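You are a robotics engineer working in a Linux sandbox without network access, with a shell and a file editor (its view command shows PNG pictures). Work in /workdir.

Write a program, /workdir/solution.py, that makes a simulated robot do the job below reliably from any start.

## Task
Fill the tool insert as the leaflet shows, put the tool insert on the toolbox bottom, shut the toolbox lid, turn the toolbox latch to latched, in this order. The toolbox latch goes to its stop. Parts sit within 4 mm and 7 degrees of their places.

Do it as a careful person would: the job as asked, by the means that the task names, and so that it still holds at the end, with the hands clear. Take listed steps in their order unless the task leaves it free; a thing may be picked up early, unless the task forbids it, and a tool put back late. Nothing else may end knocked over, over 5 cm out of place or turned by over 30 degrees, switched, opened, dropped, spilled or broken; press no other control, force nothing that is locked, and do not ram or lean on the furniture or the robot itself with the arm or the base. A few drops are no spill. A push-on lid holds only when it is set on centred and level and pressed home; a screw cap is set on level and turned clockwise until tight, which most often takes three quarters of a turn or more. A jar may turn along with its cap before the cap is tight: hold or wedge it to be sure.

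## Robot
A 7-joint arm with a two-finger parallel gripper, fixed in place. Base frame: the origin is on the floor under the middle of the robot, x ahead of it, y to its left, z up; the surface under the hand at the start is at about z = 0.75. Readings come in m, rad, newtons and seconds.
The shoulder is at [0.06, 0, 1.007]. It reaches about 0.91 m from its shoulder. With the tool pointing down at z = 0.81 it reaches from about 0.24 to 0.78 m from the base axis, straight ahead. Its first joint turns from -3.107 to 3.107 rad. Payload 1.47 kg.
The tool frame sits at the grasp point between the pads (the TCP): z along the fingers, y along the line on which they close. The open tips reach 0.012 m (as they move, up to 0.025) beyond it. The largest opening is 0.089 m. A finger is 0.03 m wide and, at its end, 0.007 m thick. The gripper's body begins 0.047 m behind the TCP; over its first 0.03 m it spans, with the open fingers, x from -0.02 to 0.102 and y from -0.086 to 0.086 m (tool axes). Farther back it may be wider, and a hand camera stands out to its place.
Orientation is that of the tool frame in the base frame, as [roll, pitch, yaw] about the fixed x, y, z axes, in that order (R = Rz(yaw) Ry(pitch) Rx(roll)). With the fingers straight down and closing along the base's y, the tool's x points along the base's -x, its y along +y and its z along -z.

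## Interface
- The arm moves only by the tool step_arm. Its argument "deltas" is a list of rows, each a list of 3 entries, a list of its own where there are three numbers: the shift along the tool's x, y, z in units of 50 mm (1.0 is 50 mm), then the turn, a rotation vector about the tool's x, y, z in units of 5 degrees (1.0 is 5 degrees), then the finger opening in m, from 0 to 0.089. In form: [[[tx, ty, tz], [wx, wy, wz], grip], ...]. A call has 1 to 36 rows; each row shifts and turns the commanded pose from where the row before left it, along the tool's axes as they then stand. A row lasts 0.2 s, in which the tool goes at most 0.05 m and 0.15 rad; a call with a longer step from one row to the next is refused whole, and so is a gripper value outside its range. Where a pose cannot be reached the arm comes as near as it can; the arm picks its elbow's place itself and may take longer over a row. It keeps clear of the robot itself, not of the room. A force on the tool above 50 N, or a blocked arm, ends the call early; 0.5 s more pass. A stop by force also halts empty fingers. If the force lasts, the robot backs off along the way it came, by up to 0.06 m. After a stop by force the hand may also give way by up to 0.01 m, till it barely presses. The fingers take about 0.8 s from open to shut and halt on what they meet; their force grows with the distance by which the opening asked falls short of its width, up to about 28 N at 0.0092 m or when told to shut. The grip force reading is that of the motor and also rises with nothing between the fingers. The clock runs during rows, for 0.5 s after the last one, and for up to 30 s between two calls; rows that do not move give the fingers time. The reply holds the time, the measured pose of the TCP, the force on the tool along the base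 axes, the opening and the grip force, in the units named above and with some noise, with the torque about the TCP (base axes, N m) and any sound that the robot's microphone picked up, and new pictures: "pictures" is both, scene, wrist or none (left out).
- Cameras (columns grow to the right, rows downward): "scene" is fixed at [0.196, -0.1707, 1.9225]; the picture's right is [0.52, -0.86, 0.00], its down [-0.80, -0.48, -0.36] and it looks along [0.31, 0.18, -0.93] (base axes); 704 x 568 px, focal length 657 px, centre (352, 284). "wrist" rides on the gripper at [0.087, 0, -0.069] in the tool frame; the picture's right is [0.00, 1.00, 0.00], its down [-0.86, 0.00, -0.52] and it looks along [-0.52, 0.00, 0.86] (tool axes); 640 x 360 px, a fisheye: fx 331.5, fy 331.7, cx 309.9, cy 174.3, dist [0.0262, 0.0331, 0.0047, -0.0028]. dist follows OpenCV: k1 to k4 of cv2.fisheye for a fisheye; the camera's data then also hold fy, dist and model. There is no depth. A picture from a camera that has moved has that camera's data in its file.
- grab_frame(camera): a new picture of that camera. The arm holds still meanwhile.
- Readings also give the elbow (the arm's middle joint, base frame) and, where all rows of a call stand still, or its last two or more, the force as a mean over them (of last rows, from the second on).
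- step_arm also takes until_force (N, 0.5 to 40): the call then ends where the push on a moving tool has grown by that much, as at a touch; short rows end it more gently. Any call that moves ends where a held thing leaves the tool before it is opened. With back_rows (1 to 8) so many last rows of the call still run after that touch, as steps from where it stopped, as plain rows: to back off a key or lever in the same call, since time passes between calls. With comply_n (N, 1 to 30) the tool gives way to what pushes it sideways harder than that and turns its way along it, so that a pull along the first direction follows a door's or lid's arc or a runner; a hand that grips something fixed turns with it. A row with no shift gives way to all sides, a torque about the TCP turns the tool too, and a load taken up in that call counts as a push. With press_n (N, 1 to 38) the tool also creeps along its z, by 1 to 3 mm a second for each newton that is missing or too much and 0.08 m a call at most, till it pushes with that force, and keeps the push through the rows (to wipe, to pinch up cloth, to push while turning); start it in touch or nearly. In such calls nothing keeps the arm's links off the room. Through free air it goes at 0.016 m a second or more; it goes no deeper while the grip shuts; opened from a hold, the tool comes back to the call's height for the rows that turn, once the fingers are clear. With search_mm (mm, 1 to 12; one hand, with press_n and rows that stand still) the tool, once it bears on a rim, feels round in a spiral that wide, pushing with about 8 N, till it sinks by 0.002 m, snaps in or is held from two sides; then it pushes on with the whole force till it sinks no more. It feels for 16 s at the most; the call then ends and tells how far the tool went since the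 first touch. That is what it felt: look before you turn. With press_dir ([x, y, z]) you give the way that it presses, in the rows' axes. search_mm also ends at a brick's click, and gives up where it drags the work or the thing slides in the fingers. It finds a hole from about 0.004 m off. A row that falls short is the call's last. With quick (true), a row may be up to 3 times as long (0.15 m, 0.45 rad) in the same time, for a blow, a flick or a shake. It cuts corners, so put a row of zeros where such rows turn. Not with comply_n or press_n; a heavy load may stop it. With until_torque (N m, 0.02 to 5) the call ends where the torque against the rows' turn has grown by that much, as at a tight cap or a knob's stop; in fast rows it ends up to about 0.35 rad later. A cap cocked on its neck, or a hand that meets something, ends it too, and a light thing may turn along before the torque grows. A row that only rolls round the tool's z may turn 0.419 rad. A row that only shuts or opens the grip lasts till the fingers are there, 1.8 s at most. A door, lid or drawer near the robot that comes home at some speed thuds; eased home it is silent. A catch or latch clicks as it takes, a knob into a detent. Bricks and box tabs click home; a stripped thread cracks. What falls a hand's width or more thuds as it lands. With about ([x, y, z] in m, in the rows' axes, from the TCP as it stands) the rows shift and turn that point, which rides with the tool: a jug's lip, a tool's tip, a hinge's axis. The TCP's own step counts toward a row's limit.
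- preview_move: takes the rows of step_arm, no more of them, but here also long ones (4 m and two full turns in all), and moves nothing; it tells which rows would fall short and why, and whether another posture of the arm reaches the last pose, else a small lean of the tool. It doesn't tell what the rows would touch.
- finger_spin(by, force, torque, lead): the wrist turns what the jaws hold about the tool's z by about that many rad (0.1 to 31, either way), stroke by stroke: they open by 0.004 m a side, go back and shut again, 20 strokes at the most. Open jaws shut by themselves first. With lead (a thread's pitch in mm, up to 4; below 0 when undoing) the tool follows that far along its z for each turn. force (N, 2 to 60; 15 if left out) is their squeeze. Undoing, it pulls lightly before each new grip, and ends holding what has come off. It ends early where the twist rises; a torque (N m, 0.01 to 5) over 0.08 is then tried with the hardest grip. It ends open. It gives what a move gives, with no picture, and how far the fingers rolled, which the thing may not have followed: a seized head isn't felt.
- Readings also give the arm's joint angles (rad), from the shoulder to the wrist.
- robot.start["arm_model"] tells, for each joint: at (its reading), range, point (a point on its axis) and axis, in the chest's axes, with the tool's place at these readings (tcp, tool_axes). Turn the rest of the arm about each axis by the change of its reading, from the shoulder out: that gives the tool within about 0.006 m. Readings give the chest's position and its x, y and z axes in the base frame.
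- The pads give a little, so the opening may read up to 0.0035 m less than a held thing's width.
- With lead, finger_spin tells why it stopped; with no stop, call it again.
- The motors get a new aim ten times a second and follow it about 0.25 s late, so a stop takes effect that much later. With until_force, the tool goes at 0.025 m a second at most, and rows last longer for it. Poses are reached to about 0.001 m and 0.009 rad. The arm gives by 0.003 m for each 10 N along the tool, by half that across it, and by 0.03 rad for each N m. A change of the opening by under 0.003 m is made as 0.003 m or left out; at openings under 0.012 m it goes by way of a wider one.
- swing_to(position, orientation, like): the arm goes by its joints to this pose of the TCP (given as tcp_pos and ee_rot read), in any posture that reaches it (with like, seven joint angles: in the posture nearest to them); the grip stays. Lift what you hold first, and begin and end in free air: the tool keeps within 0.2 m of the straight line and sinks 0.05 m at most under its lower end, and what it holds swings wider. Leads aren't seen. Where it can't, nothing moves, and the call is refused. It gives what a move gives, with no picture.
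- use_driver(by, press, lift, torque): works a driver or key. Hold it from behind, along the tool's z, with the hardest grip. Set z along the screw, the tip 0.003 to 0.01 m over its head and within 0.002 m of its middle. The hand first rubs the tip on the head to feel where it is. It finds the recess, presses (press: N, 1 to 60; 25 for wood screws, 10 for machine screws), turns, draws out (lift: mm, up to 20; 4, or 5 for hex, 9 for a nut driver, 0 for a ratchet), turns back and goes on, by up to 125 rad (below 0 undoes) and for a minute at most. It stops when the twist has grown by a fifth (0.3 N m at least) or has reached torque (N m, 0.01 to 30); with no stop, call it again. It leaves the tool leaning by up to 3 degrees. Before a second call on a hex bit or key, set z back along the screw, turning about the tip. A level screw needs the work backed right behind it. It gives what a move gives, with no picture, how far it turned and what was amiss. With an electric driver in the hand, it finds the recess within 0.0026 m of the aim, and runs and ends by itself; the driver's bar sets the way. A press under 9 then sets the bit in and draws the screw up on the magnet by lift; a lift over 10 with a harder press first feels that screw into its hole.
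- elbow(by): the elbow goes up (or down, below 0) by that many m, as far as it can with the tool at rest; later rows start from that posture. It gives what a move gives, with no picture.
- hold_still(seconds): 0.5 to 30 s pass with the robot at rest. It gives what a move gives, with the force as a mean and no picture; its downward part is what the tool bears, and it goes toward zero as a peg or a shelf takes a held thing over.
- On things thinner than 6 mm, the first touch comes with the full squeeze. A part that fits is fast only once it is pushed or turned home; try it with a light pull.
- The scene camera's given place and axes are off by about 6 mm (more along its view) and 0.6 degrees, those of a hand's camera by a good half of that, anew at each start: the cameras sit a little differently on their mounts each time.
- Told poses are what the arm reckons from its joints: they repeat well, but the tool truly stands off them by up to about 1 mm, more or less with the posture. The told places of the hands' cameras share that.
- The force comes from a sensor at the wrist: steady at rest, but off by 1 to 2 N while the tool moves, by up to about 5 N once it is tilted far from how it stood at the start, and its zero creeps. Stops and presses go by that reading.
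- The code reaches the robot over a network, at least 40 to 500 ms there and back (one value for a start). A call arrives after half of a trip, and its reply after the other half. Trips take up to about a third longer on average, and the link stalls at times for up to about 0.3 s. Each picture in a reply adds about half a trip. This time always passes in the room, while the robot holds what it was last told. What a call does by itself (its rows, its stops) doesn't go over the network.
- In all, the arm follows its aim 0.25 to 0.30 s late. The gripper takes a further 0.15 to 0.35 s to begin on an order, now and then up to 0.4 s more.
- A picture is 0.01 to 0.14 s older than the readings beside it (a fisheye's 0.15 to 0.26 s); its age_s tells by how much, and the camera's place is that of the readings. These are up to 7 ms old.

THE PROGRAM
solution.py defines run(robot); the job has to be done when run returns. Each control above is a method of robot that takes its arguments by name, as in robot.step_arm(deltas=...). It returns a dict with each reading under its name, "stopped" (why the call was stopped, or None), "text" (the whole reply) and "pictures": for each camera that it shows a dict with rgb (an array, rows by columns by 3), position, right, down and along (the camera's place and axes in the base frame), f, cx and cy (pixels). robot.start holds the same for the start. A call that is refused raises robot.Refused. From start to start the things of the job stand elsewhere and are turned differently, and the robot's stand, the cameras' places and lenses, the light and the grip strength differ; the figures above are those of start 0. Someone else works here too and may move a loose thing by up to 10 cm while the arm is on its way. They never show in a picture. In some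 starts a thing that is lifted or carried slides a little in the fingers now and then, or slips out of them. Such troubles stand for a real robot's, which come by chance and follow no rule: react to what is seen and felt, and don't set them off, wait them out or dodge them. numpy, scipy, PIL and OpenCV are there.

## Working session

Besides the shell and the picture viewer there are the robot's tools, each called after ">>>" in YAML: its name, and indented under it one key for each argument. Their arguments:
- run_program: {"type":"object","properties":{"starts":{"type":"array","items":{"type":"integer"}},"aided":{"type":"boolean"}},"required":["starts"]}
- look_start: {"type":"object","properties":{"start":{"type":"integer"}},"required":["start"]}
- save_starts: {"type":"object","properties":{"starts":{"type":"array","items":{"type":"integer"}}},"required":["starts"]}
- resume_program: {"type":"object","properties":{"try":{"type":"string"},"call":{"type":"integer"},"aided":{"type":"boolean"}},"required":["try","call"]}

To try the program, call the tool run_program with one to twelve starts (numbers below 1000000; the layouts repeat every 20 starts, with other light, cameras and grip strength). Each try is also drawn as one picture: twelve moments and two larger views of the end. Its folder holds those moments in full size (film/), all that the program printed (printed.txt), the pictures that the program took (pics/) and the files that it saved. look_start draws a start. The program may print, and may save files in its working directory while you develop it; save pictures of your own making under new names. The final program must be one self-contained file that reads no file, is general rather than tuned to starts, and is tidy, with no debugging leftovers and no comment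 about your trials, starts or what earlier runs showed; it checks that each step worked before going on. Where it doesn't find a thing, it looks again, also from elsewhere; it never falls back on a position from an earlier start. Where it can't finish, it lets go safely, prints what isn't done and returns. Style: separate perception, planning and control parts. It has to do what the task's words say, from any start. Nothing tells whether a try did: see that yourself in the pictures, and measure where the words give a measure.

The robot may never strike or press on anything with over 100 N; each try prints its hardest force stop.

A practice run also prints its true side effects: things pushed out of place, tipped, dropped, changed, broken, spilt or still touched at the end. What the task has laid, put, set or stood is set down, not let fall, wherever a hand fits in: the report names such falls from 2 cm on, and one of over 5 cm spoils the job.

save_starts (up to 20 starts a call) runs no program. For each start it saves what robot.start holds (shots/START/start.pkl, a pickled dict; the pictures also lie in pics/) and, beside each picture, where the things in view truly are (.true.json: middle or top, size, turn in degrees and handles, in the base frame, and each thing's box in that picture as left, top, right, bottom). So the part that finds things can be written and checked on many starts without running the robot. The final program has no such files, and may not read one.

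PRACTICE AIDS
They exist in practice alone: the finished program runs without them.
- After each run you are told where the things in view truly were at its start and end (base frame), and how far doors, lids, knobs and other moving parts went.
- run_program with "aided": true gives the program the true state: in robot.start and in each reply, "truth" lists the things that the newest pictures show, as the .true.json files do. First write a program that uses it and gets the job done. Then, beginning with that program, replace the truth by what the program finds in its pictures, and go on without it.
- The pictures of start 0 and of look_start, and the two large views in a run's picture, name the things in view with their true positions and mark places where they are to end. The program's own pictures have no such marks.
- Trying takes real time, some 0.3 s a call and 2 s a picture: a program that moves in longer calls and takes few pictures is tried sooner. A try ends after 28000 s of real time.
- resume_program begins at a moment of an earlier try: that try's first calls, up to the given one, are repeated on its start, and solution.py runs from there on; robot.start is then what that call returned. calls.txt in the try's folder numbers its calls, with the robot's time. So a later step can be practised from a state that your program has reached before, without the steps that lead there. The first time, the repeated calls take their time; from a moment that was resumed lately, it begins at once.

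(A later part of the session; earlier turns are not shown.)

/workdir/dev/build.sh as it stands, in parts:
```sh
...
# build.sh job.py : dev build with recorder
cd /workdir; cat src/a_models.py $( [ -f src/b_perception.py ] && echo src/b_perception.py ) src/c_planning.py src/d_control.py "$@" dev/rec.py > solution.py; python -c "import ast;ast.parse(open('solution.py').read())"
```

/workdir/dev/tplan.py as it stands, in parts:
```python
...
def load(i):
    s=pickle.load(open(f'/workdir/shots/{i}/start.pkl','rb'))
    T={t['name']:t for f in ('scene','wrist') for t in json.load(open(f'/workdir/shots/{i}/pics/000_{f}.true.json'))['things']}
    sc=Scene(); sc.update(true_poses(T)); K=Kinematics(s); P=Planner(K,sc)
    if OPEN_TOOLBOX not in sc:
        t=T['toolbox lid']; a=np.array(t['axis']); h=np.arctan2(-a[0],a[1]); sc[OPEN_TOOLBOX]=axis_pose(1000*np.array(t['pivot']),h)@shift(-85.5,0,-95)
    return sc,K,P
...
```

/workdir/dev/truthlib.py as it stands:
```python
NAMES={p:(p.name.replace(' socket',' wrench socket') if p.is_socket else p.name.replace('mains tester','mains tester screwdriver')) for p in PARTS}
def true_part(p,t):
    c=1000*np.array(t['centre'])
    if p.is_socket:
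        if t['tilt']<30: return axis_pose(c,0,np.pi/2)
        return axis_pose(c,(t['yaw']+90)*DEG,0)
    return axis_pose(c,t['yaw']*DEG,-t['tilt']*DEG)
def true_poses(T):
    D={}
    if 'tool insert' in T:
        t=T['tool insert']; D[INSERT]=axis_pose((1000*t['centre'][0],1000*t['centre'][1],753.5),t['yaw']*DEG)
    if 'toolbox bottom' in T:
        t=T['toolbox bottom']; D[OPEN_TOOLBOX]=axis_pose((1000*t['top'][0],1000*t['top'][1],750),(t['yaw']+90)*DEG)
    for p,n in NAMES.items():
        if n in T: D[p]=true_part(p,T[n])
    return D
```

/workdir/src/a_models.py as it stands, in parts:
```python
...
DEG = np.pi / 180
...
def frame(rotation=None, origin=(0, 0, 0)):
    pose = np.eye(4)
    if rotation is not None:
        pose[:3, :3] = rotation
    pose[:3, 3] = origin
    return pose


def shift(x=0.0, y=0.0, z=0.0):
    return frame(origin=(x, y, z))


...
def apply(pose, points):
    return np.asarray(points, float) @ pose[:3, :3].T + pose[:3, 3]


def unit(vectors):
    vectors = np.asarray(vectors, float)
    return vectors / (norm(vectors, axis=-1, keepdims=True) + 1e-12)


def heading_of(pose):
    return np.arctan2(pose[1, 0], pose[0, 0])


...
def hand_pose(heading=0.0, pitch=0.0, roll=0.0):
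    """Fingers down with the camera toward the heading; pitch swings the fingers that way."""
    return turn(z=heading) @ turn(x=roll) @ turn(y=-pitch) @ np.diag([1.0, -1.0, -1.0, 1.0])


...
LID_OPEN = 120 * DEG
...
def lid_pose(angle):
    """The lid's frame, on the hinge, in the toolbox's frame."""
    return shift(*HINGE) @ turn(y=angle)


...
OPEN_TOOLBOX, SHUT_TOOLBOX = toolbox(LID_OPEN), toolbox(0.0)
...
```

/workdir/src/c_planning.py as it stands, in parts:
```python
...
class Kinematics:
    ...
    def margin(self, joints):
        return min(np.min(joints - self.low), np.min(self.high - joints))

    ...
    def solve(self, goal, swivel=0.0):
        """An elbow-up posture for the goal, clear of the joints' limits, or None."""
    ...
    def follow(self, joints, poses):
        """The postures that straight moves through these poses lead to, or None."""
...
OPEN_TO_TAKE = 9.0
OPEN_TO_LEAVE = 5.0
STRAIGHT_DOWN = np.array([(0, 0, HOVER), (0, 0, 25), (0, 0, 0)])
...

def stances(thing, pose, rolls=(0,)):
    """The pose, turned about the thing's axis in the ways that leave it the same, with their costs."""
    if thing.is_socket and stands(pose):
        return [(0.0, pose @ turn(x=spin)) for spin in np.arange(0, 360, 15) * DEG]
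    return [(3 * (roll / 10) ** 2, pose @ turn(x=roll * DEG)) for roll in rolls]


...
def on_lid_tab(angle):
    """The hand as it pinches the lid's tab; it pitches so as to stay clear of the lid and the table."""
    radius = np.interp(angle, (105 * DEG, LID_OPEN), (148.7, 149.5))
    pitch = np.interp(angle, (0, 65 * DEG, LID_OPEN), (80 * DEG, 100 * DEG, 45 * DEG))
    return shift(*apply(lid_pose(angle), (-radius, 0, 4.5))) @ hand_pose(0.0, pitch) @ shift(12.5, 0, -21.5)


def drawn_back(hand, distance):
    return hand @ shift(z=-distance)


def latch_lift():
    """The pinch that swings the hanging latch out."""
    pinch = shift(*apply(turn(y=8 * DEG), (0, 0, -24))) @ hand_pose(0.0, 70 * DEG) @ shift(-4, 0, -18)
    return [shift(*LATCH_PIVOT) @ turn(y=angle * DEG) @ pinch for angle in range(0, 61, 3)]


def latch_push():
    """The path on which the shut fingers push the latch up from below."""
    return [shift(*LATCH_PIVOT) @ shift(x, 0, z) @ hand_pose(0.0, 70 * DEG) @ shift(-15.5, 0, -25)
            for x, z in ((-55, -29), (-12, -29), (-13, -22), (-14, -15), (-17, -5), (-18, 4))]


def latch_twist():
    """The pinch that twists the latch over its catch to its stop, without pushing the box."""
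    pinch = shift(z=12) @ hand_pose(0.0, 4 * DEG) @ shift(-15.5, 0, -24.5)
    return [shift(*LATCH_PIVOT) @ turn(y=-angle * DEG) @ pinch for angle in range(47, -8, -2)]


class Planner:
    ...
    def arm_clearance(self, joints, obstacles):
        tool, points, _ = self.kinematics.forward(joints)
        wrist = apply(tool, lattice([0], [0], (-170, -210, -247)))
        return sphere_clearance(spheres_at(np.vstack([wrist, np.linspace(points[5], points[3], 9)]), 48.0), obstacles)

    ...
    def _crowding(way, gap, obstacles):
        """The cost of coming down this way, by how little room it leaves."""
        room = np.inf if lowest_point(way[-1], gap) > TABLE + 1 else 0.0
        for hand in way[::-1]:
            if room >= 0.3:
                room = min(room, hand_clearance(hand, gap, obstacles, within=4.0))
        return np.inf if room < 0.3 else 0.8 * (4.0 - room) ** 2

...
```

```bash
cd /workdir && python - <<'E'
p='src/c_planning.py'; s=open(p).read()
s=s.replace('OPEN_TO_LEAVE = 5.0','OPEN_TO_LEAVE = 4.0').replace('within=4.0))','within=3.5))').replace('0.8 * (4.0 - room) ** 2','0.8 * (3.5 - room) ** 2')
s=s.replace('''def stances(thing''','''def pinched(part, held):
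    """The pose that a part takes once the flat pads have drawn its axis into their middle plane."""
    axis = unit(held[:3, 0] * (1, 0, 1))
    side = np.array([0.0, 1.0 if part.is_socket else np.sign(held[1, 1]), 0.0])
    return frame(np.c_[axis, side, np.cross(axis, side)], held[:3, 3] * (1, 0, 1))


def stances(thing''')
open(p,'w').write(s)
E
cat > dev/tplan2.py <<'E'
from tplan import *
SW=(0.0,0.5,-0.5,0.9,-0.9,1.3,-1.3)
for i in map(int,sys.argv[1:]):
    sc,K,P=load(i); B=sc[OPEN_TOOLBOX]; out=[]
    ob=np.zeros((0,4))
    lid=[drawn_back(on_lid_tab(LID_OPEN),50)]+[on_lid_tab(a*DEG) for a in range(120,-1,-5)]+[drawn_back(on_lid_tab(0),40)]
    L=latch_lift(); T=latch_twist()
    for name,way in (('lid',lid),('lift',[drawn_back(L[0],40)]+L+[drawn_back(L[-1],30)]),('push',latch_push()),('twist',[drawn_back(T[0],30)]+T+[drawn_back(T[-1],30)])):
        way=[B@h for h in way]; o=name+':'
        for sw in SW:
            q=K.solve(way[0],sw); path=None if q is None else K.follow(q,way)
            if path is None: o+=' -' if q is None else ' x'; continue
            path=np.array(path); o+=' %d/%.1f/%.1f'%(min(P.arm_clearance(q,ob) for q in path),np.abs(np.diff(path[1:-1],axis=0)).max(),min(K.margin(q) for q in path))
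        out.append(o)
    print(i,'%d %d %d'%(B[0,3],B[1,3],heading_of(B)/DEG),*out,sep=' | ')
E
cd dev; python tplan2.py $(seq 0 19)
```

```text
0 | 545 333 -16 | lid: 97/0.2/0.4 97/0.1/0.4 97/0.2/0.4 97/0.1/0.5 97/0.1/0.5 x 97/0.1/0.1 | lift: 66/0.1/0.4 66/0.1/0.4 66/0.1/0.4 66/0.0/0.5 66/0.1/0.5 60/0.1/0.2 66/0.1/0.7 | push: 53/0.0/0.4 53/0.0/0.4 53/0.0/0.4 53/0.0/0.4 53/0.0/0.5 52/0.0/0.2 53/0.0/0.5 | twist: 148/0.1/0.7 148/0.1/0.7 148/0.1/0.8 148/0.0/0.7 148/0.1/0.9 129/0.0/0.2 148/0.0/0.8
1 | 608 371 11 | lid: x 97/0.3/0.3 72/0.2/0.4 97/0.2/0.4 39/0.2/0.6 x x | lift: 66/0.2/0.2 66/0.1/0.4 66/0.2/0.2 66/0.1/0.5 66/0.2/0.2 x - | push: 53/0.0/0.2 53/0.0/0.3 53/0.0/0.2 53/0.0/0.5 - 53/0.0/0.2 - | twist: 148/0.1/0.7 148/0.1/0.8 148/0.2/0.6 148/0.1/0.8 148/0.2/0.4 x x
2 | 589 385 -10 | lid: 97/0.2/0.5 97/0.1/0.5 97/0.2/0.5 97/0.1/0.5 97/0.1/0.2 x x | lift: 66/0.1/0.5 66/0.1/0.5 66/0.1/0.5 66/0.0/0.6 66/0.1/0.5 54/0.1/0.2 66/0.1/0.6 | push: 53/0.0/0.4 53/0.0/0.4 53/0.0/0.4 53/0.0/0.5 53/0.0/0.5 46/0.0/0.2 53/0.0/0.6 | twist: 148/0.1/0.8 148/0.0/0.8 148/0.1/0.9 148/0.0/0.8 148/0.1/1.0 130/0.0/0.2 148/0.0/0.9
3 | 551 337 16 | lid: x 97/0.3/0.2 64/0.2/0.5 96/0.3/0.2 40/0.2/0.3 x x | lift: 66/0.2/0.2 66/0.2/0.2 - - - 66/0.1/0.1 - | push: 53/0.0/0.2 53/0.0/0.2 - - - 53/0.0/0.1 - | twist: 148/0.2/0.5 148/0.1/0.6 148/0.2/0.4 x 148/0.4/0.3 x x
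4 | 731 -155 -46 | lid: 97/0.3/0.2 97/0.2/0.4 97/0.2/0.2 97/0.2/0.4 69/0.2/0.1 97/0.2/0.4 x | lift: 66/0.1/0.4 66/0.1/0.5 66/0.1/0.3 66/0.1/0.6 66/0.1/0.2 x 66/0.2/0.1 | push: 53/0.0/0.3 53/0.0/0.4 53/0.0/0.2 53/0.0/0.6 53/0.0/0.2 53/0.0/0.4 53/0.0/0.2 | twist: 148/0.1/0.8 148/0.1/0.9 148/0.1/0.8 148/0.1/0.8 148/0.1/0.9 x 148/0.1/0.9
5 | 565 289 -6 | lid: 97/0.2/0.3 97/0.2/0.3 x 97/0.2/0.4 97/0.2/0.2 x 52/0.3/0.2 | lift: 66/0.1/0.3 66/0.1/0.3 66/0.1/0.2 66/0.1/0.4 66/0.1/0.1 66/0.1/0.3 66/0.1/0.1 | push: 53/0.0/0.2 53/0.0/0.3 53/0.0/0.2 53/0.0/0.3 53/0.0/0.2 53/0.0/0.4 - | twist: 148/0.1/0.7 148/0.1/0.7 148/0.1/0.7 148/0.1/0.7 148/0.1/0.7 148/0.1/0.5 148/0.1/0.7
6 | 566 331 26 | lid: 45/0.2/0.2 x x x x x x | lift: 66/0.3/0.1 - - - 50/0.4/0.4 - - | push: 53/0.1/0.1 - - - 51/0.0/0.3 - - | twist: 148/0.3/0.1 - 148/0.1/0.1 145/0.4/0.2 148/0.1/0.1 148/0.1/0.5 148/0.1/0.4
7 | 627 292 -17 | lid: 97/0.2/0.4 97/0.1/0.5 97/0.2/0.4 97/0.1/0.5 97/0.1/0.2 x x | lift: 66/0.1/0.4 66/0.1/0.5 66/0.1/0.4 66/0.1/0.5 66/0.1/0.4 66/0.1/0.4 66/0.1/0.7 | push: 53/0.0/0.4 53/0.0/0.4 53/0.0/0.4 53/0.0/0.5 53/0.0/0.4 53/0.0/0.6 53/0.0/0.7 | twist: 148/0.1/0.8 148/0.1/0.8 148/0.1/0.8 148/0.0/0.8 148/0.1/1.0 129/0.0/0.2 148/0.0/0.9
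8 | 548 338 22 | lid: 84/0.5/0.4 97/0.5/0.1 44/0.2/0.3 96/0.3/0.2 35/0.2/0.1 x x | lift: 66/0.2/0.2 66/0.2/0.2 - - - 45/0.1/0.1 66/0.1/0.2 | push: 53/0.1/0.2 53/0.1/0.2 - - - - 53/0.1/0.2 | twist: 148/0.2/0.4 148/0.2/0.5 148/0.4/0.3 x 148/0.1/0.1 148/0.1/0.4 x
9 | 633 230 -28 | lid: 97/0.2/0.5 97/0.1/0.5 97/0.2/0.4 97/0.1/0.5 97/0.1/0.4 x x | lift: 66/0.1/0.4 66/0.1/0.5 66/0.1/0.5 66/0.0/0.5 66/0.1/0.6 60/0.1/0.2 66/0.1/0.6 | push: 53/0.0/0.4 53/0.0/0.4 53/0.0/0.4 53/0.0/0.5 53/0.0/0.6 52/0.0/0.2 53/0.0/0.4 | twist: 148/0.1/0.8 148/0.0/0.8 148/0.1/0.9 148/0.0/0.7 148/0.1/1.0 130/0.0/0.2 148/0.0/1.0
10 | 630 291 -9 | lid: 97/0.2/0.3 97/0.2/0.4 97/0.2/0.2 97/0.2/0.5 89/0.2/0.1 x x | lift: 66/0.1/0.3 66/0.1/0.4 66/0.1/0.3 66/0.1/0.5 66/0.1/0.2 66/0.1/0.1 66/0.1/0.3 | push: 53/0.0/0.3 53/0.0/0.4 53/0.0/0.2 53/0.0/0.5 53/0.0/0.2 53/0.0/0.6 53/0.0/0.5 | twist: 148/0.1/0.8 148/0.1/0.8 148/0.1/0.8 148/0.1/0.8 148/0.1/0.8 148/0.1/0.3 148/0.1/0.8
11 | 559 421 -24 | lid: 97/0.1/0.7 97/0.1/0.6 97/0.1/0.7 97/0.1/0.7 97/0.1/0.6 97/0.1/0.7 97/0.1/0.2 | lift: 66/0.1/0.6 66/0.0/0.6 66/0.1/0.7 66/0.0/0.6 66/0.0/0.9 66/0.0/0.4 66/0.0/0.5 | push: 53/0.0/0.6 53/0.0/0.6 53/0.0/0.7 53/0.0/0.6 53/0.0/0.9 53/0.0/0.5 53/0.0/0.4 | twist: 148/0.0/0.9 148/0.0/0.8 148/0.0/0.9 148/0.0/0.8 148/0.0/0.9 148/0.0/0.7 148/0.0/0.8
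12 | 637 342 -19 | lid: 97/0.2/0.5 97/0.1/0.5 97/0.2/0.6 97/0.1/0.6 97/0.1/0.3 97/0.1/0.6 x | lift: 66/0.1/0.5 66/0.1/0.6 66/0.1/0.6 66/0.0/0.6 66/0.1/0.7 61/0.1/0.2 66/0.1/0.5 | push: 53/0.0/0.5 53/0.0/0.5 53/0.0/0.5 53/0.0/0.6 53/0.0/0.7 53/0.0/0.5 53/0.0/0.3 | twist: 148/0.1/0.9 148/0.0/0.8 148/0.1/0.9 148/0.0/0.8 148/0.0/0.9 132/0.0/0.2 148/0.0/0.8
13 | 563 324 -4 | lid: 97/0.2/0.3 97/0.2/0.4 x 97/0.2/0.4 97/0.2/0.2 x 58/0.3/0.1 | lift: 66/0.1/0.3 66/0.1/0.4 66/0.1/0.2 66/0.1/0.4 66/0.1/0.2 66/0.1/0.3 66/0.1/0.3 | push: 53/0.0/0.2 53/0.0/0.3 53/0.0/0.2 53/0.0/0.4 53/0.0/0.2 53/0.0/0.6 53/0.0/0.5 | twist: 148/0.1/0.7 148/0.1/0.7 148/0.1/0.7 148/0.1/0.7 148/0.1/0.7 148/0.1/0.4 148/0.1/0.8
14 | 639 391 -7 | lid: 97/0.2/0.3 97/0.2/0.3 97/0.2/0.3 97/0.2/0.3 97/0.2/0.1 97/0.2/0.3 x | lift: 66/0.1/0.5 66/0.1/0.6 66/0.1/0.5 66/0.1/0.7 66/0.1/0.5 66/0.1/0.2 66/0.1/0.7 | push: 53/0.0/0.4 53/0.0/0.5 53/0.0/0.4 53/0.0/0.6 53/0.0/0.5 53/0.0/0.6 53/0.0/0.6 | twist: 148/0.1/0.8 148/0.1/0.7 148/0.1/0.8 148/0.1/0.7 148/0.1/0.8 131/0.0/0.2 148/0.1/0.7
15 | 590 335 14 | lid: 97/0.5/0.2 97/0.4/0.2 51/0.2/0.6 96/0.3/0.3 36/0.2/0.3 x x | lift: 66/0.2/0.2 66/0.2/0.2 66/0.2/0.2 66/0.1/0.2 - 66/0.1/0.2 - | push: 53/0.0/0.2 53/0.0/0.2 - - - 53/0.0/0.2 - | twist: 148/0.2/0.5 148/0.1/0.6 148/0.2/0.4 x x x x
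16 | 617 344 4 | lid: 97/0.4/0.1 97/0.2/0.3 97/0.2/0.2 97/0.2/0.4 49/0.2/0.5 x 35/0.3/0.6 | lift: 66/0.2/0.3 66/0.1/0.4 66/0.2/0.2 66/0.1/0.5 66/0.2/0.2 x 66/0.2/0.2 | push: 53/0.0/0.2 53/0.0/0.3 53/0.0/0.2 53/0.0/0.5 53/0.0/0.2 53/0.0/0.1 - | twist: 148/0.1/0.7 148/0.1/0.8 148/0.1/0.7 148/0.1/0.8 148/0.1/0.6 x 148/0.3/0.4
17 | 590 335 21 | lid: 67/0.3/0.5 97/0.5/0.1 38/0.2/0.2 96/0.3/0.1 36/0.4/0.1 x x | lift: 66/0.3/0.2 66/0.3/0.2 - - - 66/0.1/0.2 66/0.1/0.2 | push: 53/0.0/0.2 53/0.0/0.2 - - - - 53/0.0/0.2 | twist: 148/0.3/0.4 148/0.2/0.5 x x x x 148/0.1/0.3
18 | 603 295 17 | lid: 69/0.4/0.5 97/0.5/0.1 39/0.2/0.2 96/0.3/0.1 35/0.4/0.1 x x | lift: 66/0.3/0.2 66/0.3/0.2 - - - 49/0.1/0.1 66/0.1/0.2 | push: 53/0.0/0.2 53/0.0/0.2 - - - - 53/0.0/0.2 | twist: 148/0.3/0.4 148/0.2/0.5 x x x x 148/0.1/0.4
19 | 623 271 -9 | lid: 97/0.2/0.3 97/0.2/0.4 97/0.2/0.1 97/0.2/0.4 88/0.2/0.2 x 35/0.3/0.4 | lift: 66/0.1/0.3 66/0.1/0.4 66/0.1/0.2 66/0.1/0.5 66/0.1/0.1 66/0.1/0.1 66/0.1/0.1 | push: 53/0.0/0.2 53/0.0/0.3 53/0.0/0.2 53/0.0/0.4 53/0.0/0.2 53/0.0/0.4 53/0.0/0.2 | twist: 148/0.1/0.7 148/0.1/0.7 148/0.1/0.7 148/0.1/0.8 148/0.1/0.7 148/0.1/0.3 148/0.1/0.8
```

```bash
cd /workdir/dev && cat > tplan3.py <<'E'
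from tplan import *
def tab(angle,peak,last=80):
    radius = np.interp(angle, (105 * DEG, LID_OPEN), (148.7, 149.5))
    pitch = np.interp(angle, (0, (165-peak) * DEG, LID_OPEN), (last * DEG, peak * DEG, 45 * DEG))
    return shift(*apply(lid_pose(angle), (-radius, 0, 4.5))) @ hand_pose(0.0, pitch) @ shift(12.5, 0, -21.5)
for i in (6,17,0):
  sc,K,P=load(i); B=sc[OPEN_TOOLBOX]
  for peak in (100,80,65):
    way=[B@h for h in [drawn_back(tab(LID_OPEN,peak),50)]+[tab(a*DEG,peak) for a in range(120,-1,-5)]+[drawn_back(tab(0,peak),40)]]
    for sw in (0,0.6,-0.6):
        q=K.solve(way[0],sw); path=[]
        for h in way:
            p=K.follow(q,[h]) if q is not None else None
            if p is None: break
            q=p[0]; path.append(q)
        print(i,peak,sw,len(path),*[np.round(path[k],1) for k in (0,12,len(path)-2) if k<len(path) and path],'%.2f'%min([K.margin(q) for q in path] or [0]))
E
python tplan3.py
```

```text
6 100 0 27 [ 0.6  0.4 -0.   1.7 -0.2  0.3  0.3] [ 1.3  0.9 -0.7  2.2  0.3 -1.4  0.5] [ 1.3  0.9 -0.6  2.6  0.3 -1.4  0.5] 0.16
6 100 0.6 12 [ 0.   0.5  0.6  1.6 -0.8  0.4  0.6] [ 0.1  0.2  0.5  2.2 -3.   0.9  2.9] 0.07
6 100 -0.6 26 [ 1.1  0.5 -0.6  1.7  0.4  0.3 -0.2] [ 0.5  0.7  0.2  2.2  0.1 -1.6 -0.1] [ 0.5  0.8  0.2  2.5  0.2 -1.6 -0.1] 0.08
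6 80 0 27 [ 0.6  0.4 -0.   1.7 -0.2  0.3  0.3] [ 1.4  0.5 -0.8  2.4  0.1 -1.   0.4] [ 1.3  0.9 -0.6  2.6  0.3 -1.4  0.5] 0.16
6 80 0.6 26 [ 0.   0.5  0.6  1.6 -0.8  0.4  0.6] [ 0.1  0.1  0.5  2.2 -2.9  0.6  2.9] [ 0.1  0.2  0.5  2.6 -2.9  1.1  3. ] 0.06
6 80 -0.6 26 [ 1.1  0.5 -0.6  1.7  0.4  0.3 -0.2] [ 0.5  0.4  0.2  2.4  0.3 -1.  -0.2] [ 0.5  0.7  0.2  2.5  0.2 -1.5 -0.1] 0.11
6 65 0 27 [ 0.6  0.4 -0.   1.7 -0.2  0.3  0.3] [ 1.4  0.4 -0.9  2.4  0.  -0.7  0.3] [ 1.3  0.9 -0.6  2.6  0.3 -1.4  0.5] 0.17
6 65 0.6 26 [ 0.   0.5  0.6  1.6 -0.8  0.4  0.6] [ 0.1  0.1  0.4  2.1 -2.8  0.3  2.8] [ 0.2  0.2  0.5  2.6 -2.9  1.   3. ] 0.07
6 65 -0.6 26 [ 1.1  0.5 -0.6  1.7  0.4  0.3 -0.2] [ 0.5  0.3  0.2  2.4  0.3 -0.7 -0.2] [ 0.5  0.7  0.2  2.5  0.2 -1.5 -0.1] 0.11
17 100 0 27 [ 0.5  0.5 -0.   1.6 -0.4  0.3  0.5] [ 1.6  1.3 -1.1  2.2  0.5 -1.1  0.9] [ 1.7  1.2 -1.   2.5  0.4 -1.1  1. ] 0.50
17 100 0.6 27 [ 0.1  0.6  0.6  1.5 -0.9  0.5  0.8] [ 0.3  0.3  0.4  2.3 -2.9  1.3  2.9] [ 0.3  0.3  0.4  2.5 -2.8  1.1  2.9] 0.13
17 100 -0.6 27 [ 1.   0.6 -0.6  1.6  0.3  0.3  0. ] [ 1.   0.8 -0.3  2.1  0.4 -1.4  0.1] [ 1.   0.8 -0.2  2.4  0.4 -1.4  0.2] 0.19
17 80 0 27 [ 0.5  0.5 -0.   1.6 -0.4  0.3  0.5] [ 1.7  0.9 -1.3  2.3  0.  -0.8  0.9] [ 1.7  1.2 -1.   2.5  0.4 -1.1  1. ] 0.51
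17 80 0.6 27 [ 0.1  0.6  0.6  1.5 -0.9  0.5  0.8] [ 0.2  0.2  0.4  2.2 -2.7  0.6  2.7] [ 0.3  0.3  0.4  2.5 -2.8  1.1  2.9] 0.13
17 80 -0.6 27 [ 1.   0.6 -0.6  1.6  0.3  0.3  0. ] [ 1.   0.5 -0.3  2.3  0.4 -1.  -0. ] [ 1.   0.8 -0.2  2.4  0.4 -1.4  0.2] 0.20
17 65 0 27 [ 0.5  0.5 -0.   1.6 -0.4  0.3  0.5] [ 1.7  0.7 -1.3  2.3 -0.2 -0.6  0.9] [ 1.7  1.2 -1.   2.5  0.4 -1.1  1. ] 0.51
17 65 0.6 27 [ 0.1  0.6  0.6  1.5 -0.9  0.5  0.8] [ 0.3  0.2  0.3  2.  -2.5  0.4  2.6] [ 0.3  0.3  0.4  2.5 -2.8  1.1  2.9] 0.12
17 65 -0.6 27 [ 1.   0.6 -0.6  1.6  0.3  0.3  0. ] [ 1.1  0.4 -0.4  2.3  0.4 -0.7 -0.1] [ 1.1  0.8 -0.3  2.4  0.4 -1.4  0.2] 0.21
0 100 0 27 [ 0.6  0.3 -0.   1.7 -0.9  0.8  1.4] [ 1.1  0.4 -0.1  2.1 -1.9  1.5  2.6] [ 1.1  0.5  0.   2.1 -1.6  1.4  2.6] 0.42
0 100 0.6 27 [ 0.1  0.4  0.6  1.6 -1.1  0.9  1.5] [ 0.6  0.5  0.5  2.1 -2.   1.7  2.5] [ 0.6  0.6  0.6  2.1 -1.8  1.6  2.6] 0.44
0 100 -0.6 27 [ 1.1  0.4 -0.6  1.7 -0.6  0.7  1.3] [ 1.9  0.8 -1.1  2.1 -1.5  1.   2.6] [ 1.9  0.7 -0.9  2.1 -1.3  0.9  2.6] 0.41
0 80 0 27 [ 0.6  0.3 -0.   1.7 -0.9  0.8  1.4] [ 1.   0.3 -0.1  2.1 -1.7  1.2  2.3] [ 1.1  0.5 -0.   2.1 -1.6  1.3  2.6] 0.42
0 80 0.6 27 [ 0.1  0.4  0.6  1.6 -1.1  0.9  1.5] [ 0.5  0.3  0.5  2.1 -1.8  1.3  2.3] [ 0.7  0.6  0.5  2.1 -1.8  1.6  2.6] 0.44
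0 80 -0.6 27 [ 1.1  0.4 -0.6  1.7 -0.6  0.7  1.3] [ 1.9  0.5 -1.1  2.1 -1.4  0.8  2.3] [ 1.9  0.7 -0.9  2.1 -1.3  0.9  2.6] 0.47
0 65 0 27 [ 0.6  0.3 -0.   1.7 -0.9  0.8  1.4] [ 1.   0.2 -0.1  2.1 -1.5  1.   2.2] [ 1.1  0.5  0.   2.1 -1.6  1.4  2.6] 0.42
0 65 0.6 27 [ 0.1  0.4  0.6  1.6 -1.1  0.9  1.5] [ 0.4  0.2  0.6  2.1 -1.6  1.2  2.2] [ 0.7  0.6  0.5  2.1 -1.8  1.6  2.6] 0.44
0 65 -0.6 27 [ 1.1  0.4 -0.6  1.7 -0.6  0.7  1.3] [ 1.8  0.4 -1.   2.1 -1.3  0.8  2.1] [ 1.9  0.7 -0.9  2.1 -1.3  0.9  2.6] 0.47
```

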